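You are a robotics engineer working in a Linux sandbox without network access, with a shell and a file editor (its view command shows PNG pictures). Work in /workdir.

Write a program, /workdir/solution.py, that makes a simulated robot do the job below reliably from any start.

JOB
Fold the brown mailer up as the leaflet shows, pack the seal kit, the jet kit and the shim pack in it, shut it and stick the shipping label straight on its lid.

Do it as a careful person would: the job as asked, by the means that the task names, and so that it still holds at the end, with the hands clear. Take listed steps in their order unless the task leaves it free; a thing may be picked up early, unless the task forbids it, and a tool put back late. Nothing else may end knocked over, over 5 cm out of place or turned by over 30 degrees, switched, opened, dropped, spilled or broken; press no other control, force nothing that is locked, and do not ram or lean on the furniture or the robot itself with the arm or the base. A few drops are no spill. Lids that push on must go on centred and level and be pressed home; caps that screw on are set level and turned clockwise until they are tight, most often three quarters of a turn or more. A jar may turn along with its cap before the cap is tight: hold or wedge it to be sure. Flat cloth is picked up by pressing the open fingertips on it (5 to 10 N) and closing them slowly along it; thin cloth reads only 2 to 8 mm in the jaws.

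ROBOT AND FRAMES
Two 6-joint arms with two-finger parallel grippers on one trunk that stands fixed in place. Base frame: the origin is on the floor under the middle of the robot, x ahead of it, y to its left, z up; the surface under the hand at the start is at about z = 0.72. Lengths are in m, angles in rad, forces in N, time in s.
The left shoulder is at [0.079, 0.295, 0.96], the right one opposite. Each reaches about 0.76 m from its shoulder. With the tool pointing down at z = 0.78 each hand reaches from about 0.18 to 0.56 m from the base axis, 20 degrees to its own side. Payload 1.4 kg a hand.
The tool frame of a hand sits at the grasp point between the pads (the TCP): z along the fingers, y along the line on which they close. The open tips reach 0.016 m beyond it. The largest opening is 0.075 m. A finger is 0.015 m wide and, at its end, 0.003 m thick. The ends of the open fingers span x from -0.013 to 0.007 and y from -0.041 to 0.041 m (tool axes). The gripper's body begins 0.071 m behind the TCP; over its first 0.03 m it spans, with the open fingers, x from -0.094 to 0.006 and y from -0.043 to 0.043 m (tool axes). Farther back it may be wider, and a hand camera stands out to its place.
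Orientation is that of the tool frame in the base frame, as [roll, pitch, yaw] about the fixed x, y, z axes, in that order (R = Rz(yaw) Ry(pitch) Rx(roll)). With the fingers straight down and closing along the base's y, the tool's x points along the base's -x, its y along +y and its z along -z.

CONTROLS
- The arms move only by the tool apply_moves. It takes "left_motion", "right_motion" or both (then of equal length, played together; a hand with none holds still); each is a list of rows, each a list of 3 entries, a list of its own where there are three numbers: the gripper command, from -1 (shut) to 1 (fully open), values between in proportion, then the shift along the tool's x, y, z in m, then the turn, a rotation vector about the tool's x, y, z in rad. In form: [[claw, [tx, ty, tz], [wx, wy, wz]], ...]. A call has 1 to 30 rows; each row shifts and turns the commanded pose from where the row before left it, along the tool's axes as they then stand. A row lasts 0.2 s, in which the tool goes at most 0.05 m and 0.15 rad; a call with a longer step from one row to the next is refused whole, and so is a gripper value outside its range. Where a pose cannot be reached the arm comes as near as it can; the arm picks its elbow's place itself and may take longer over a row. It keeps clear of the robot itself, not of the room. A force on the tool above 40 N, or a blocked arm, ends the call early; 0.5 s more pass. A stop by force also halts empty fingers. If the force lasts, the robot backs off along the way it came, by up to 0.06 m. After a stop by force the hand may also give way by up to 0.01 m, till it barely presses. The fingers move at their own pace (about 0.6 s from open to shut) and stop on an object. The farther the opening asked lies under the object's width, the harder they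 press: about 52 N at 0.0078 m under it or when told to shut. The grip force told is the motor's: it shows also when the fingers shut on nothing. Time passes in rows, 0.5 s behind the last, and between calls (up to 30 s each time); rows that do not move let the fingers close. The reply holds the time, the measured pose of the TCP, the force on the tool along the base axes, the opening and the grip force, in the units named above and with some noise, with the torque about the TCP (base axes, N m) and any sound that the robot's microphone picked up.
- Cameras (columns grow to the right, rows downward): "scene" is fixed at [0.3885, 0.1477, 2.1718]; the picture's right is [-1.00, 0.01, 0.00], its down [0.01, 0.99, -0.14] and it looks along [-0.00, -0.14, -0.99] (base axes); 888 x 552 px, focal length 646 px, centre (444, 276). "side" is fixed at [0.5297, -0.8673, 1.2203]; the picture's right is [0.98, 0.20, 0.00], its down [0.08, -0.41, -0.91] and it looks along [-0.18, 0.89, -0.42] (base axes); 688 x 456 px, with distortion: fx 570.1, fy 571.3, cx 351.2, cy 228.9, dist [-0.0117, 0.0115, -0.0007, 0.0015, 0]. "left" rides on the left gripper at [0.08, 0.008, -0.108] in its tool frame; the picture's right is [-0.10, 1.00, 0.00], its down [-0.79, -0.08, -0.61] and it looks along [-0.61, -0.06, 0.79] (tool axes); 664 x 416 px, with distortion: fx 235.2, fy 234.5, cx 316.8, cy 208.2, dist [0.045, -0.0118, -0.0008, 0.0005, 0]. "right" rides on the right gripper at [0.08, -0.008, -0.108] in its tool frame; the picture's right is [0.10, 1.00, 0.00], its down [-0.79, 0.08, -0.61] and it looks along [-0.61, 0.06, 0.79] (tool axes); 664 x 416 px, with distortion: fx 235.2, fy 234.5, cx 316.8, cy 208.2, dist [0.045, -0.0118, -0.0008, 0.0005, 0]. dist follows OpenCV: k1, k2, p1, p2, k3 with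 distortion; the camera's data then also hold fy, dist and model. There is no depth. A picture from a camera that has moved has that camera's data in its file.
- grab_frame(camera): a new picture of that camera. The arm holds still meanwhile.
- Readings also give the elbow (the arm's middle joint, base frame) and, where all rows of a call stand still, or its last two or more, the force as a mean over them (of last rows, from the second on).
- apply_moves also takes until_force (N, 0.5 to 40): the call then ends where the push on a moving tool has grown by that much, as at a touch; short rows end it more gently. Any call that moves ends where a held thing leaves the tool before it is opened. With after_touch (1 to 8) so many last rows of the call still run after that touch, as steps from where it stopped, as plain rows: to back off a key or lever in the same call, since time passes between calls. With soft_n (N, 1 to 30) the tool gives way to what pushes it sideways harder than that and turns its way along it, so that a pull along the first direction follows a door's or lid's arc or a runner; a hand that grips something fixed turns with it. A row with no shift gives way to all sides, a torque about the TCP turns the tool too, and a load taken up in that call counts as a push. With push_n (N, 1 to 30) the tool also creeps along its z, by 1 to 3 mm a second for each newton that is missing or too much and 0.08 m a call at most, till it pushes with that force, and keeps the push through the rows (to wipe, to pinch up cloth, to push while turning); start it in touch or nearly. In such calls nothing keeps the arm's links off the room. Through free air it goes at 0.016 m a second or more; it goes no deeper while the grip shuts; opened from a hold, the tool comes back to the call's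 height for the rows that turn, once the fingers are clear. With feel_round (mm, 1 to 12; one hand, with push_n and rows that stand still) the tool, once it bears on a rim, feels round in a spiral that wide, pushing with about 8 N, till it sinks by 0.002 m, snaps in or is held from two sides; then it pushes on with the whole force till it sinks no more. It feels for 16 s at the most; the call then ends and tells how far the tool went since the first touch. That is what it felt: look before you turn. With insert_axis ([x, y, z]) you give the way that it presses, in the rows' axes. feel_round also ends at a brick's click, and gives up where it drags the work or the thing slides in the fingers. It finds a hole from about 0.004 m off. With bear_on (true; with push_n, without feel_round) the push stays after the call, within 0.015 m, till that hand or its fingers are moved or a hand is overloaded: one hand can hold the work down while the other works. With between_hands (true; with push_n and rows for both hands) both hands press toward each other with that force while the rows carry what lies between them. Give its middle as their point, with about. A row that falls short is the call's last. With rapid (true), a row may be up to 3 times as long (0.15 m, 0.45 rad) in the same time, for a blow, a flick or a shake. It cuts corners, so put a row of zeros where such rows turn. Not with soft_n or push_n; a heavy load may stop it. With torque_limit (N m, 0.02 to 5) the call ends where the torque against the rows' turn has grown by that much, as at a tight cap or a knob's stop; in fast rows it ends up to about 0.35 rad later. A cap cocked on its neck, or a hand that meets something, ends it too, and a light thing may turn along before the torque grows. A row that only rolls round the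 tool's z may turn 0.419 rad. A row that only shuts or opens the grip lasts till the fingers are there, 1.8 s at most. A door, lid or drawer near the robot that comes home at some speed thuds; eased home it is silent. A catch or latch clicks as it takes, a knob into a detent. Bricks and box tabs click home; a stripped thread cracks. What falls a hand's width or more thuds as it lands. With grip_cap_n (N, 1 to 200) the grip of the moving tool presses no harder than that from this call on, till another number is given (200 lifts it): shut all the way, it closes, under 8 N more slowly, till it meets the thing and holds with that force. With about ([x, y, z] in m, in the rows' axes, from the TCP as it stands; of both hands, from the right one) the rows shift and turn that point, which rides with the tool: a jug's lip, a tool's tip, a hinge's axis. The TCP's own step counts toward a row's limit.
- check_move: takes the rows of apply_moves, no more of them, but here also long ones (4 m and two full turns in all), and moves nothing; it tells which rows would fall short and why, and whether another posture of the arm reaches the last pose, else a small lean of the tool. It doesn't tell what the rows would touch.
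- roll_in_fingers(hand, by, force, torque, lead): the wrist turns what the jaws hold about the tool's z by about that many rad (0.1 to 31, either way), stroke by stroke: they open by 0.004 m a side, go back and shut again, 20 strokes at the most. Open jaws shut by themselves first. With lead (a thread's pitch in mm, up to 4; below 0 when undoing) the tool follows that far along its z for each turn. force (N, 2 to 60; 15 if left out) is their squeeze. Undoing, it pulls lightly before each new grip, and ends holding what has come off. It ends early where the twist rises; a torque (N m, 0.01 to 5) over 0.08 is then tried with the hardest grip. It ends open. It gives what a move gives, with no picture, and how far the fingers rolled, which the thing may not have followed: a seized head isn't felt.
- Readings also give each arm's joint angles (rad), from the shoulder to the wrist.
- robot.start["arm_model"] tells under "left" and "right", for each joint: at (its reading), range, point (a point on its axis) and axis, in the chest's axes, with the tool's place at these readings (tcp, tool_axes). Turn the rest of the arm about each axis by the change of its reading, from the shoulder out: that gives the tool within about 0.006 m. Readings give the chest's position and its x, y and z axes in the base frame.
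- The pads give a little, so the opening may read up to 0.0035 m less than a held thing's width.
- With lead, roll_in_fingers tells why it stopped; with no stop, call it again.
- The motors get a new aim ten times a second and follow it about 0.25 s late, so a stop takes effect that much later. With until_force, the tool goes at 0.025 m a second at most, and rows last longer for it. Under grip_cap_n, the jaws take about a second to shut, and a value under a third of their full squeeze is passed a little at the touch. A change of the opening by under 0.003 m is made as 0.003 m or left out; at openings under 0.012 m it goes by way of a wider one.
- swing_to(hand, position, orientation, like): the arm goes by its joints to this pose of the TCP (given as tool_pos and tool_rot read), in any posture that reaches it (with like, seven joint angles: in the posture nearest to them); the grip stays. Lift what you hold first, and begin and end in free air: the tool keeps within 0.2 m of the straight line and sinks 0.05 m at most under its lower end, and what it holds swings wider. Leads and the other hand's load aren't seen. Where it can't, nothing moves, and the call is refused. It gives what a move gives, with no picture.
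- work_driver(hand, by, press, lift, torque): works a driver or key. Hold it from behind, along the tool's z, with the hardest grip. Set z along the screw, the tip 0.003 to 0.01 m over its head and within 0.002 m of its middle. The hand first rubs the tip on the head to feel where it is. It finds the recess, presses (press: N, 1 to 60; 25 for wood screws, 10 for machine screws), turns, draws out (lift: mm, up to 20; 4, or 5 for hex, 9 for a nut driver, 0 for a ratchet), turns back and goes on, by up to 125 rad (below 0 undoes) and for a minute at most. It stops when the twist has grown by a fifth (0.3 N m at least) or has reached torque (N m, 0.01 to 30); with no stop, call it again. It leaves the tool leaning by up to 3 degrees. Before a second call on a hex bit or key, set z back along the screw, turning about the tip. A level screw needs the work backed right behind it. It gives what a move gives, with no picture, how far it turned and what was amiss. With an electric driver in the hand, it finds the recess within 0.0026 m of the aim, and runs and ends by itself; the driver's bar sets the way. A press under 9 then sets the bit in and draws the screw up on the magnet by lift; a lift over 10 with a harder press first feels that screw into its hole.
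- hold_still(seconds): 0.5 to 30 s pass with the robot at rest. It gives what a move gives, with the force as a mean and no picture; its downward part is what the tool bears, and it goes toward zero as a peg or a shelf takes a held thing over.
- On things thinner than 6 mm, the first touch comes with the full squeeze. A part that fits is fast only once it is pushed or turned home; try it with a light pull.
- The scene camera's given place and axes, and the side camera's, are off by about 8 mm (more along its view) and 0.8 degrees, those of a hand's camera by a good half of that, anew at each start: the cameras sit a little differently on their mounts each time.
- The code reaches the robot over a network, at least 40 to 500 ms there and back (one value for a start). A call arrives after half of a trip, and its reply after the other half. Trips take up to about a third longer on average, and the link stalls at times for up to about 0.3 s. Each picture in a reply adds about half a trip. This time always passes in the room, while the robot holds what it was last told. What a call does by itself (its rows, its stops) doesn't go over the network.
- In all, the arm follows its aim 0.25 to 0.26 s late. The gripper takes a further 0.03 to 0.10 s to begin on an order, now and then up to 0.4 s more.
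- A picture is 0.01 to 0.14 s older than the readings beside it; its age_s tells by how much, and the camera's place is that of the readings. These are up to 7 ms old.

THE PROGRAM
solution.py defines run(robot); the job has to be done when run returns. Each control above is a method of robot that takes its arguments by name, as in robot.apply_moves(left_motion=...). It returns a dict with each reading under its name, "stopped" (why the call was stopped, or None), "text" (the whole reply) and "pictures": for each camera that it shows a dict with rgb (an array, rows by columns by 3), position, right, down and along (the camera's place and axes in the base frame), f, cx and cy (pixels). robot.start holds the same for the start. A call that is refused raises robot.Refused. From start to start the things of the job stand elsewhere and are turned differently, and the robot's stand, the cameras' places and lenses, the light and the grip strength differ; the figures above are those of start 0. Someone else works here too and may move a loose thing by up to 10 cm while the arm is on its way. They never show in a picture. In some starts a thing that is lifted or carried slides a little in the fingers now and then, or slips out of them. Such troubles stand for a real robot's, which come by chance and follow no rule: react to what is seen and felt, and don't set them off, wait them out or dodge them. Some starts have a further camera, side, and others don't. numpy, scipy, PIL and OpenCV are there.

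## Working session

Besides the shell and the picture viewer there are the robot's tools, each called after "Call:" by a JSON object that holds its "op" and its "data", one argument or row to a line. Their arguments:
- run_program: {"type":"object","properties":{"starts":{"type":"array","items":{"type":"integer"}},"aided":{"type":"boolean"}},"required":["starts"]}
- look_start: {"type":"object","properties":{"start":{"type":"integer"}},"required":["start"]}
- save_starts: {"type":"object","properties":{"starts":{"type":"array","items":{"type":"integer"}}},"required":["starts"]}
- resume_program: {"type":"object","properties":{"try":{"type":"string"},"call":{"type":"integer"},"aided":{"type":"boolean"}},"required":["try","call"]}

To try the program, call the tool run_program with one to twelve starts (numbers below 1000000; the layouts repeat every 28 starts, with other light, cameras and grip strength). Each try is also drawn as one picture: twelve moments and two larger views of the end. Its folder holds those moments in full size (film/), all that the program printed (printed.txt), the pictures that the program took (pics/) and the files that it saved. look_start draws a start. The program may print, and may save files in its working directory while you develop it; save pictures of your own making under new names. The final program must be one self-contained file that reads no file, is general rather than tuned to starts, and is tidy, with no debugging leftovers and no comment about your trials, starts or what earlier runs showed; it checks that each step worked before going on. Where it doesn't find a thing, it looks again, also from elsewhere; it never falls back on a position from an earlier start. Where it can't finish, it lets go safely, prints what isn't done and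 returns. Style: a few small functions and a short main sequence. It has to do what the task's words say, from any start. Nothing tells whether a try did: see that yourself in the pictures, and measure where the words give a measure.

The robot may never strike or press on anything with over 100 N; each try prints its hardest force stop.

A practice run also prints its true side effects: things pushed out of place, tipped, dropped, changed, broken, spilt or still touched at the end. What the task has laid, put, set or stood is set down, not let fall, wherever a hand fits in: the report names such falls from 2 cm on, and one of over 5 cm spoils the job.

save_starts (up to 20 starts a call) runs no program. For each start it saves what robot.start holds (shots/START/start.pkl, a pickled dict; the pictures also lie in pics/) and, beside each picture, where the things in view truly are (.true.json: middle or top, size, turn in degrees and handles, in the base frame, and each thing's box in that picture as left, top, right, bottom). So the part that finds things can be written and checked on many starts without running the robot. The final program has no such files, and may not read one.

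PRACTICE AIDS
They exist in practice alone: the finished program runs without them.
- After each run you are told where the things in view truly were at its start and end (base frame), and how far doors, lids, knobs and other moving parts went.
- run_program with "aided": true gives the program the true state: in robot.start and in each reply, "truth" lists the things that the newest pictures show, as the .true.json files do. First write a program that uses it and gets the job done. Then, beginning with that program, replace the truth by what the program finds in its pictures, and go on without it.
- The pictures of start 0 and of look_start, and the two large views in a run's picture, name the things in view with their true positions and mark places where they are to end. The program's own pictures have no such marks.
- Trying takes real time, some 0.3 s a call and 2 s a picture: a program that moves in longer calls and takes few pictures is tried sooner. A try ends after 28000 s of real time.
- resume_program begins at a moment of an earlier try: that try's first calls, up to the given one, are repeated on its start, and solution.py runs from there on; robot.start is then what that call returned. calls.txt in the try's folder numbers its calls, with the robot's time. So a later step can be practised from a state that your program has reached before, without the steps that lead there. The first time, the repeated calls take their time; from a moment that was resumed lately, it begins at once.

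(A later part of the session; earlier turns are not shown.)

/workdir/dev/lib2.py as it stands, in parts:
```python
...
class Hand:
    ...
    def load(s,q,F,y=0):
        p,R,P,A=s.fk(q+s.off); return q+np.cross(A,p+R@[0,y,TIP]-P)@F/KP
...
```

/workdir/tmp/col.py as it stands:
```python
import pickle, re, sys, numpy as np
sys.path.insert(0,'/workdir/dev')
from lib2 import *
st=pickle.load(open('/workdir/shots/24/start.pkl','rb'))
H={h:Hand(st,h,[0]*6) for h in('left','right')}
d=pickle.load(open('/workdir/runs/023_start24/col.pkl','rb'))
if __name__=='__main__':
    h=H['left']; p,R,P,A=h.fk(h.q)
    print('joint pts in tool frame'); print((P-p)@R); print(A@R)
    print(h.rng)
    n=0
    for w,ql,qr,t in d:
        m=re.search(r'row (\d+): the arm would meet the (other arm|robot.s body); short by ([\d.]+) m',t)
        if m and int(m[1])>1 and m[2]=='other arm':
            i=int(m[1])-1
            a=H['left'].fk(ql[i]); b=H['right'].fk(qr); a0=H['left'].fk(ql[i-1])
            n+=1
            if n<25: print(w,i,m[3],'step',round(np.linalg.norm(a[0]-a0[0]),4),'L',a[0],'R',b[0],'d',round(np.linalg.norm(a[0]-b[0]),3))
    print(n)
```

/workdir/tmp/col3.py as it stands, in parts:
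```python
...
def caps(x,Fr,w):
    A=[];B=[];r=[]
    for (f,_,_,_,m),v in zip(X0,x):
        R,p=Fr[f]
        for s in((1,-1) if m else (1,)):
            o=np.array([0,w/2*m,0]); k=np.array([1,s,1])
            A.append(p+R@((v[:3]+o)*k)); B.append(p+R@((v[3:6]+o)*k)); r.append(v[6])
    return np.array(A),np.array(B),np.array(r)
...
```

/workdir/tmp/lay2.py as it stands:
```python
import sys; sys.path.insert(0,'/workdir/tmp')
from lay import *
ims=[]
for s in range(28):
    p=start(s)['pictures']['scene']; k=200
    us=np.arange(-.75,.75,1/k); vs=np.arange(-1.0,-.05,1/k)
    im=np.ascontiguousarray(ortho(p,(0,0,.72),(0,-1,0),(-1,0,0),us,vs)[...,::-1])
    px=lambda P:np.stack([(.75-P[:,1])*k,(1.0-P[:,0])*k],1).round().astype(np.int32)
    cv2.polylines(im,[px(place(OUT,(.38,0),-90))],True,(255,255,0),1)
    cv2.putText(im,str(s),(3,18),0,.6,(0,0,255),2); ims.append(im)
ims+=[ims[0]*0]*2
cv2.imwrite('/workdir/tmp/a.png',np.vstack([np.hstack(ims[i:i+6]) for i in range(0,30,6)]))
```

View /workdir/tmp/a.png

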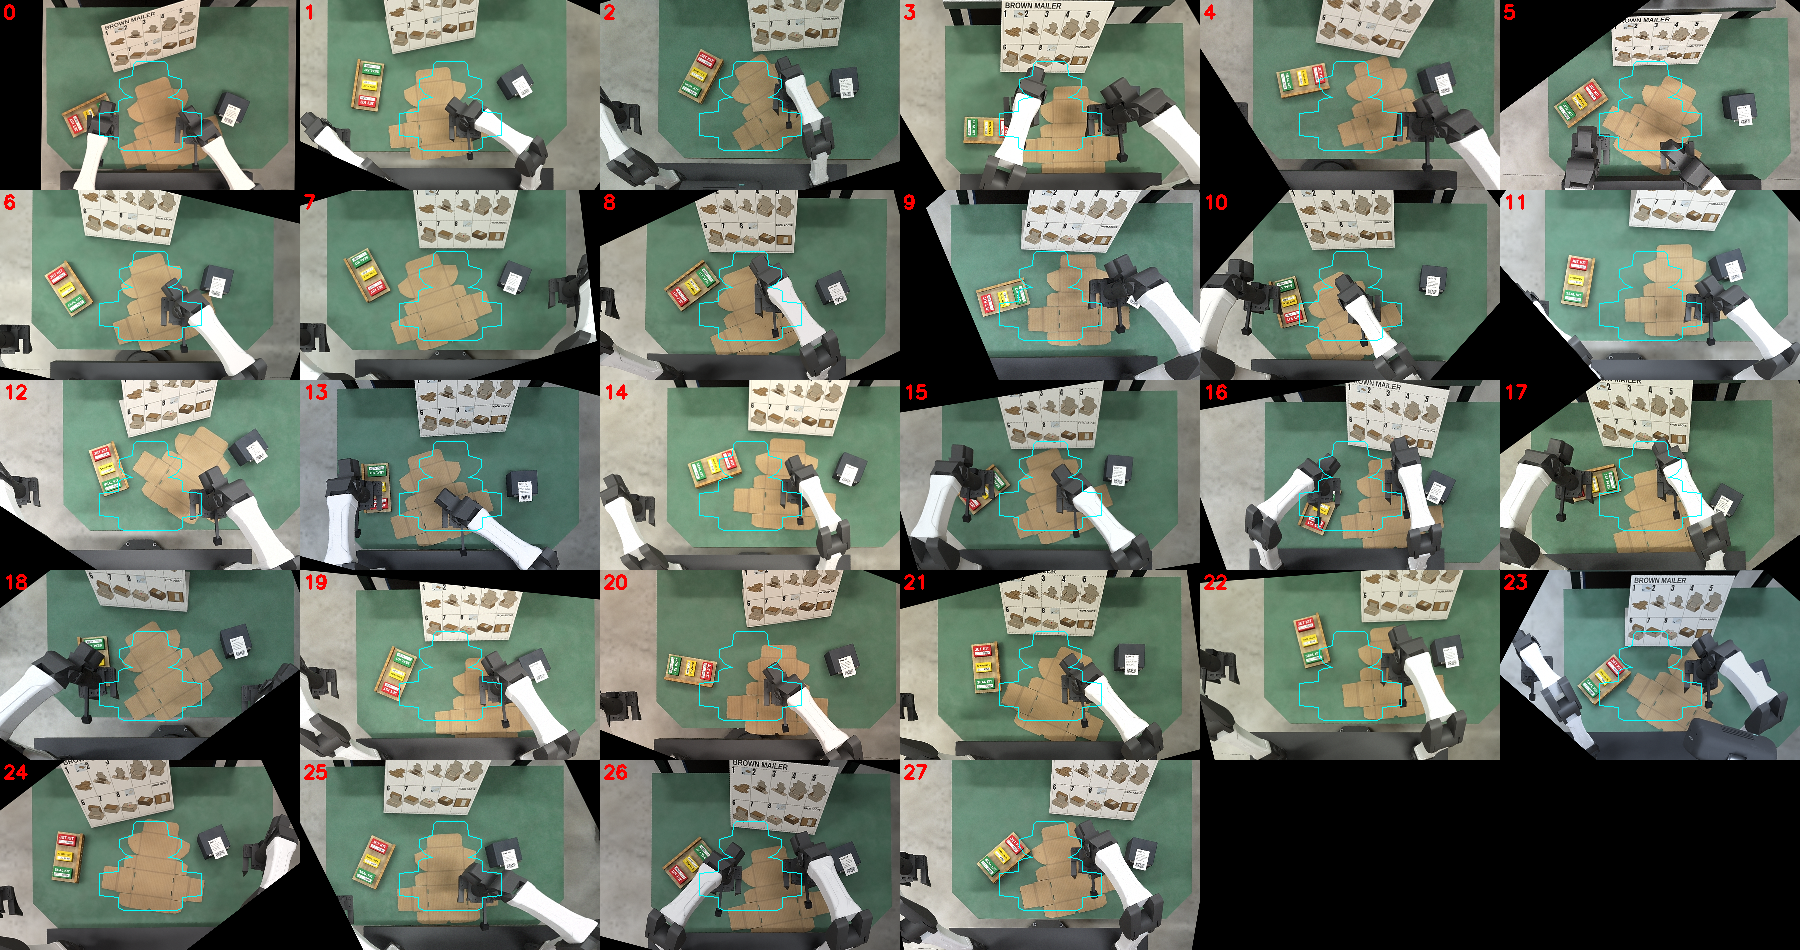

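```bash
cd /workdir
cat tmp/col3.py | head -50; cat tmp/col4.py | head -20; python3 -c "
import numpy as np; np.set_printoptions(suppress=True,precision=3,linewidth=150); print(np.load('tmp/caps.npy').reshape(-1,7))"
```

```text
"""fit capsule model of the controller's arm-arm check"""
from col import *
from scipy.optimize import least_squares
def frames(H,q):
    R=np.eye(3); t=np.zeros(3); o=[]
    for i in range(6):
        Ri=rotv(H.ax[i]*(q[i]-H.at[i])); t=t+R@(H.pt[i]-Ri@H.pt[i]); R=R@Ri; o.append((R,t))
    p,Rt,P,A=H.fk(q); c5=p+Rt@[-.044,0,-.1663]
    F5=np.c_[A[4],np.cross(A[5],A[4]),A[5]]          # link 5: x = j5 axis, z = j6 axis (up the hand)
    F4=np.c_[A[4],A[3],np.cross(A[4],A[3])]          # link 4
    e=(P[3]-P[2]); e-=A[3]*(e@A[3]); e/=np.linalg.norm(e); F3=np.c_[e,A[3],np.cross(e,A[3])]
    e=(P[2]-P[1]); e-=A[3]*(e@A[3]); e/=np.linalg.norm(e); F2=np.c_[e,A[3],np.cross(e,A[3])]
    ce=P[2]+A[3]*((P[3]-P[2])@A[3])
    return [(Rt,p),(F5,c5),(F4,c5),(F3,P[3]),(F2,ce)]
# frame, a, b, r, mirror(finger)
X0=[(0,[-.002,.002,.012],[-.01,.012,-.06],.008,1),(0,[-.006,.002,.008],[-.06,.012,-.05],.008,1),
    (0,[-.02,-.025,-.085],[-.02,.025,-.085],.025,0),(0,[-.075,-.025,-.08],[-.075,.025,-.08],.025,0),
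    (0,[-.044,0,-.10],[-.044,0,-.12],.02,0),(0,[.0,0,-.12],[.08,0,-.12],.015,0),
    (1,[-.015,0,0],[.015,0,0],.03,0),(2,[.045,0,0],[.07,0,0],.032,0),(2,[0,-.02,.074],[0,.02,.074],.033,0),(2,[.05,0,0],[.03,0,.07],.02,0),
    (3,[0,0,0],[-.25,0,0],.035,0),(4,[0,0,0],[-.26,0,0],.04,0)]
x0=np.array([[*a,*b,r] for f,a,b,r,m in X0])
def caps(x,Fr,w):
    A=[];B=[];r=[]
    for (f,_,_,_,m),v in zip(X0,x):
        R,p=Fr[f]
        for s in((1,-1) if m else (1,)):
            o=np.array([0,w/2*m,0]); k=np.array([1,s,1])
            A.append(p+R@((v[:3]+o)*k)); B.append(p+R@((v[3:6]+o)*k)); r.append(v[6])
    return np.array(A),np.array(B),np.array(r)
def segd(a,b):
    p,d1=a[0][:,None],(a[1]-a[0])[:,None]; q,d2=b[0][None],(b[1]-b[0])[None]; r=p-q
    A=(d1*d1).sum(-1); E=(d2*d2).sum(-1); F=(d2*r).sum(-1); C=(d1*r).sum(-1); B=(d1*d2).sum(-1)
    s=np.clip((B*F-C*E)/(A*E-B*B+1e-12),0,1); t=np.clip((B*s+F)/E,0,1); s=np.clip((B*t-C)/A,0,1)
    return np.linalg.norm(r+s[...,None]*d1-t[...,None]*d2,axis=-1)-a[2][:,None]-b[2][None]
if __name__=='__main__':
    h=H['left']; Fr=frames(h,h.q); P=h.fk(h.q)[2]; print('j4 in link4',(P[3]-Fr[2][1])@Fr[2][0],'j5',(P[4]-Fr[2][1])@Fr[2][0])
    X0[8]=(2,[(P[3]-Fr[2][1])@Fr[2][0]][0]+[0,-.02,0],[(P[3]-Fr[2][1])@Fr[2][0]][0]+[0,.02,0],.035,0); x0[8,:3]=X0[8][1]; x0[8,3:6]=X0[8][2]
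    S=[]
    for w,ql,qr,t in d:
        m=re.search(r'row (\d+): the arm would meet the (other arm|robot.s body); short by ([\d.]+) m',t)
        fr=frames(H['right'],qr)
        if m and int(m[1])>1 and m[2]=='other arm':
            i=int(m[1])-1; f=min(1,float(m[3])/.0101); S.append((frames(h,ql[i]+(ql[i-1]-ql[i])*f),fr,w,1))
        elif not m and 'short' not in t: S+=[(frames(h,ql[k]),fr,w,0) for k in(-1,-6)]
    def res(x):
        x=x.reshape(x0.shape); o=[]
        for a,b,w,k in S:
            D=segd(caps(x,a,w),caps(x,b,w)).min(); o.append(D if k else min(D,0))
        return np.r_[o,.12*(x-x0).ravel()]
    r=least_squares(res,x0.ravel(),loss='soft_l1',f_scale=.004,max_nfev=25); x=r.x.reshape(x0.shape)
from col3 import *
x=np.load('/workdir/tmp/caps.npy'); h=H['left']
def slab(c):
    t=np.linspace(0,1,9)[:,None,None]; P=c[0]+(c[1]-c[0])*t
    dx=P[...,0]-.15; dz=P[...,2]-.82
    D=np.where((dx<0)&(dz<0),np.maximum(dx,dz),np.hypot(np.maximum(dx,0),np.maximum(dz,0))).min(0)-c[2]
    return D[:-1]
if __name__=='__main__':
  o=[]
  for w,ql,qr,t in d:
    m=re.search(r'row (\d+): the arm would meet the (other arm|robot.s body); short by ([\d.]+) m',t)
    if m and int(m[1])>1 and m[2]!='other arm':
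        i=int(m[1])-1; st_=np.linalg.norm(h.fk(ql[i])[0]-h.fk(ql[i-1])[0]); f=min(1,float(m[3])/st_); q=ql[i]+(ql[i-1]-ql[i])*f
        D=slab(caps(x,frames(h,q),w)); o.append((int(D.argmin()),round(D.min()*1000),m[3],h.fk(q)[0].round(2)))
  from itertools import groupby
  for k,g in groupby(sorted(o,key=lambda a:a[:2]),key=lambda x:x[0]): print(k,[x[1] for x in g])
  print([a for a in o if a[1]>45][:10])
[[-0.003  0.002  0.007 -0.021  0.027 -0.074  0.001]
 [-0.005  0.002  0.007 -0.059  0.024 -0.065  0.001]
 [-0.026 -0.017 -0.091 -0.02   0.028 -0.081  0.021]
 [-0.085 -0.048 -0.074 -0.094  0.017 -0.085  0.005]
 [-0.044  0.001 -0.1   -0.041  0.002 -0.12   0.014]
 [ 0.001  0.008 -0.12   0.093 -0.001 -0.119  0.003]
 [-0.06   0.006 -0.007  0.023  0.005 -0.013  0.039]
 [ 0.046  0.005 -0.     0.065 -0.008  0.002  0.03 ]
 [ 0.001 -0.019  0.076  0.007  0.023  0.071  0.026]
 [ 0.049 -0.    -0.     0.028 -0.001  0.069  0.016]
 [-0.002  0.016  0.003 -0.247 -0.029  0.023  0.041]
 [-0.001  0.016 -0.003 -0.259 -0.009 -0.     0.047]]
```

```bash
cd /workdir && ls dev tmp runs && wc -l dev/*
```

```text
dev:
base0.py
lib1.py
lib2.py
main.py
mk
mock.py
steps.py

runs:
003_start14
004_start14
005_start24
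006_start24
007_start24
008_start24
009_start24
010_start24
011_start24
012_start24
013_start24
014_start24
015_start24
016_start24
017_start24
018_start24
019_start24
020_start24
021_start24
022_start24
023_start24
024_start24
025_start24
026_start24
027_start24
028_start24
029_start24
030_start24
031_start24
032_start24
033_start24
034_start24
035_start24
036_start24
037_start24
038_start24
039_start24
040_start24
041_start24
042_start24
042_start52

tmp:
a.png
a.py
body.py
cal.py
caps.npy
col.py
col2.py
col3.out
col3.py
col4.py
kin.py
lay.py
lay2.py
m0.png
m1.png
mont.py
pnp.pkl
pnp.py
stiff.py
tile.py
util.py
   24 dev/base0.py
  133 dev/lib1.py
  147 dev/lib2.py
   24 dev/main.py
    3 dev/mk
   39 dev/mock.py
   84 dev/steps.py
  454 total
```

```bash
cd /workdir && cat dev/lib2.py
```

```text
import numpy as np, cv2, pickle, time
from scipy.spatial.transform import Rotation as Rot
T0=time.time()
np.set_printoptions(linewidth=200,suppress=True,precision=4)
TABLE=0.72; TIP=0.016; OPEN=.075
KP=np.array([80,80,80,10,10,10.])
U,V,Z=np.eye(3)
def rotv(v):
    v=np.asarray(v,float); a=np.linalg.norm(v)
    if a<1e-12: return np.eye(3)
    k=v/a; K=np.array([[0,-k[2],k[1]],[k[2],0,-k[0]],[-k[1],k[0],0]])
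    return np.eye(3)+np.sin(a)*K+(1-np.cos(a))*K@K
def logr(R): return Rot.from_matrix(R).as_rotvec()
def rx(d): return rotv([np.radians(d),0,0])
def ry(d): return rotv([0,np.radians(d),0])
def rz(d): return rotv([0,0,np.radians(d)])
def sin(d): return np.sin(np.radians(d))
def cos(d): return np.cos(np.radians(d))
DOWN=np.diag([-1.,1,-1])
def at(p,R,w=OPEN,side=None,F=(0,0,0),rows=1,step=None,grip=None):
    y=0 if side is None else np.sign(R[:,1]@side)*w/2
    return dict(p=np.array(p,float)-R[:,1]*y,R=R,w=w if grip is None else grip,F=np.array(F,float),rows=rows,step=step,y=y)
HAND={1:'right',-1:'left'}
K6=[0,1,3,4,5,6]
class Hand:
    def __init__(s,start,h,off):
        m=start['arm_model'][h]; c=np.array(start['chest position']); s.name=h
        s.at=np.array(m['at'])[K6]; s.rng=np.array(m['range'])[K6]; s.pt=np.array(m['point'])[K6]+c; s.ax=np.array(m['axis'])[K6]
        s.ax/=np.linalg.norm(s.ax,axis=1)[:,None]
        s.tcp=np.array(m['tcp'])+c; s.R=np.array(m['tool_axes']).T; s.R=Rot.from_matrix(s.R).as_matrix(); s.off=np.radians(off)
        s.q=np.array(start[h+'_joint angles'])[K6]; s.cmd=s.q; s.w=OPEN; s.F=np.zeros(3)
    def fk(s,q):
        R=np.eye(3); t=np.zeros(3); P=[];A=[]
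        for i in range(6):
            P.append(R@s.pt[i]+t); A.append(R@s.ax[i])
            Ri=rotv(s.ax[i]*(q[i]-s.at[i])); t=t+R@(s.pt[i]-Ri@s.pt[i]); R=R@Ri
        return R@s.tcp+t,R@s.R,np.array(P),np.array(A)
    def true(s,q):
        p,R,_,_=s.fk(q+s.off); return p+R[:,2]*TIP,R
    def ik(s,p,R,q):
        p=p-R[:,2]*TIP; q=np.array(q)
        for _ in range(60):
            p0,R0,P,A=s.fk(q+s.off); e=np.r_[p-p0,0.3*logr(R@R0.T)]
            if np.linalg.norm(e)<2e-5: break
            J=np.vstack([np.cross(A,p0-P).T,0.3*A.T])
            d=J.T@np.linalg.solve(J@J.T+1e-4*np.eye(6),e); d*=min(1,0.4/np.abs(d).max())
            q=np.clip(q+d,s.rng[:,0]+.03,s.rng[:,1]-.03)
        return q,np.linalg.norm(e)
    def load(s,q,F,y=0):
        p,R,P,A=s.fk(q+s.off); return q+np.cross(A,p+R@[0,y,TIP]-P)@F/KP
    def plan(s,way,step,turn=.13):
        q=s.q; p,R=s.true(q); out=[]; F=s.F; c0=s.cmd; y=getattr(s,'y',0)
        for w in way:
            p1,R1,F1=w['p'],w['R'],w['F']
            v=logr(R.T@R1); n=int(np.ceil(max(w['rows'],np.linalg.norm(p1-p)/(w['step'] or step),np.linalg.norm(v)/turn,np.linalg.norm((F1-F)*[1,1,.4])/4)))
            for i in range(1,n+1):
                q,e=s.ik(p+(p1-p)*i/n,R@rotv(v*i/n),q)
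                if e>1e-3: raise RuntimeError(f'{s.name} cannot reach {p+(p1-p)*i/n} {e} {q}')
                f=F+(F1-F)*i/n; c=s.load(q,f,y+(w['y']-y)*i/n); (a,A),(b,B)=s.fk(c0)[:2],s.fk(c)[:2]
                m=int(max(np.linalg.norm(b-a)/.046,np.linalg.norm(logr(A.T@B))/.14))+1
                out+=[(q,c0+(c-c0)*j/m,w['w'],f) for j in range(1,m+1)]; c0=c
            p,R,F=p1,R1,F1; y=s.y=w['y']
        return out
    def rows(s,plan):
        out=[]; p,R=s.fk(s.cmd)[:2]
        for q,c,w,f in plan:
            p1,R1=s.fk(c)[:2]; out.append([float(w/.0375-1),(R.T@(p1-p)).tolist(),logr(R.T@R1).tolist()]); p,R=p1,R1
        s.q,s.cmd,s.w,s.F=plan[-1]
        return out
SHORT={'front wall':'F','back wall':'B','lid':'LID','lid tuck':'TK'}
class Bot:
    def __init__(s,robot,off):
        s.robot=robot; s.r=robot.start; s.seen={}
        st=pickle.load(open('/workdir/shots/24/start.pkl','rb'))
        s.H={h:Hand(st,h,off[h]) for h in('left','right')}
        if any(t['name']=='brown mailer' for t in s.r.get('truth',[])): s.locate()
    def locate(s):
        t=[t for t in s.r['truth'] if t['name']=='brown mailer'][0]
        s.o=np.array([*t['centre'][:2],TABLE]); s.M=rz(t['yaw'])
    def W(s,w): return dict(w,p=s.o+s.M@w['p'],R=s.M@w['R'],F=s.M@w['F'])
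    def tip(s,h):
        p,R=s.H[h].true(np.array(s.r[h+'_joint angles'])[K6]); return s.M.T@(p-s.o)
    def here(s,side,d=(0,0,0),**k):
        H=s.H[HAND[side]]; p,R=H.true(H.q); k.setdefault('w',H.w); return at(s.M.T@(p-s.o)+d,s.M.T@R,**k)
    def go(s,step=.035,world=False,say='',**ways):
        opts={k:ways.pop(k) for k in list(ways) if k not in('left','right')}
        plans={h:s.H[h].plan([w if world else s.W(w) for w in way],step) for h,way in ways.items()}
        n=max(map(len,plans.values()))
        plans={h:[p[min(i,len(p)-1)] for i in range(n)] for h,p in plans.items()}
        if 'watch' in s.r: s.r['watch'](s,plans,say)
        for i in range(0,n,30):
            rows={h+'_motion':s.H[h].rows(p[i:i+30]) for h,p in plans.items()}
            t=s.robot.check_move(**rows)['text']
            if 'short' in t: raise RuntimeError(say+t)
            s.r=s.robot.apply_moves(**rows,**opts)
            if s.r['stopped']: 
                print('STOP',s.r['stopped'])
                for h,H in s.H.items(): H.q=H.cmd=np.array(s.r[h+'_joint angles'])[K6]; H.F=np.zeros(3)
                if not opts.get('until_force'): raise RuntimeError('stop')
                break
            if s.sound(): print(s.sound())
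        if say=='': return
        t=[t for t in s.r.get('truth',[]) if t['name']=='brown mailer']
        print(say,end=' ')
        for h in ways:
            c=s.M.T@(s.H[h].true(s.H[h].q)[0]-s.o); t=s.tip(h); f=lambda x:','.join(f'{a:.0f}' for a in x)
            print(h[0],f(t*1000),'e',f((t-c)*1000),'F',f(s.M.T@s.r[h+'_force']),f"w{s.r[h+'_grip_width']*1000:.0f}",end=' ')
        print(s.state())
    def sound(s):
        return ' '.join(l for l in s.r['text'].split('\n') if l and not l.startswith(('left_','right_','time_s','chest','left joints','right joints')))[:300]
    def state(s):
        o=[]
        for t in s.r.get('truth',[]):
            n=t['name']
            if n=='brown mailer':
                d=s.M.T@(np.array(t['centre'])-s.o)*1000; y=(t['yaw']-np.degrees(np.arctan2(s.M[1,0],s.M[0,0]))+180)%360-180
                o.append(f"M{d[0]:.0f},{d[1]:.0f},{d[2]:.0f}/{y:.0f}/{t['tilt']}")
            elif 'now' in t:
                n=n[13:]; n=SHORT.get(n,''.join(w[0] for w in n.split()))
                if abs(t['now']-s.seen.get(n,0))>1.4: o.append(n+f"={t['now']:.0f}"); s.seen[n]=t['now']
        return ' '.join(o)
    def track(s):
        if not any(t['name']=='brown mailer' for t in s.r['truth']): s.pic('scene')
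        s.locate()
    def pic(s,*cs):
        for c in cs:
            x=s.robot.grab_frame(camera=c)
            if 'truth' in x: s.r['truth']=x['truth']; print('pic',s.state())
        return x['pictures'][c]
    def wait(s,t):
        s.r=s.robot.hold_still(seconds=t); print('wait',s.state())
    def ang(s,n): return [t['now'] for t in s.r['truth'] if t['name']=='brown mailer '+n][0]
    def mv(s,side,way,**k): s.go(**{HAND[side]:way},**k)
    def ck(s,name):
        pickle.dump(({h:(H.q,H.cmd,H.w,H.F) for h,H in s.H.items()},s.o,s.M,s.seen,s.robot.n),open(f'ck_{name}.pkl','wb')); print('CK',name,s.robot.n,'sim',s.r['time_s'],'real',round(time.time()-T0))
class Count:
    def __init__(s,robot,n=0): s.r=robot; s.n=n; s.start=robot.start
    def __getattr__(s,k):
        def f(**a): s.n+=1; return getattr(s.r,k)(**a)
        return f
def begin(robot,run=None,ck=None):
    b=Bot(Count(robot),OFF24)
    if ck:
        Q,b.o,b.M,b.seen,b.robot.n=pickle.load(open(f'/workdir/runs/{run:03d}_start24/ck_{ck}.pkl','rb'))
        for h,x in Q.items(): H=b.H[h]; H.q,H.cmd,H.w,H.F=x
    return b
OFF24={'right':[-.19,.87,-.45,2.09,2.52,3.08],'left':[-.47,.16,.56,.23,.88,5.01]}
```

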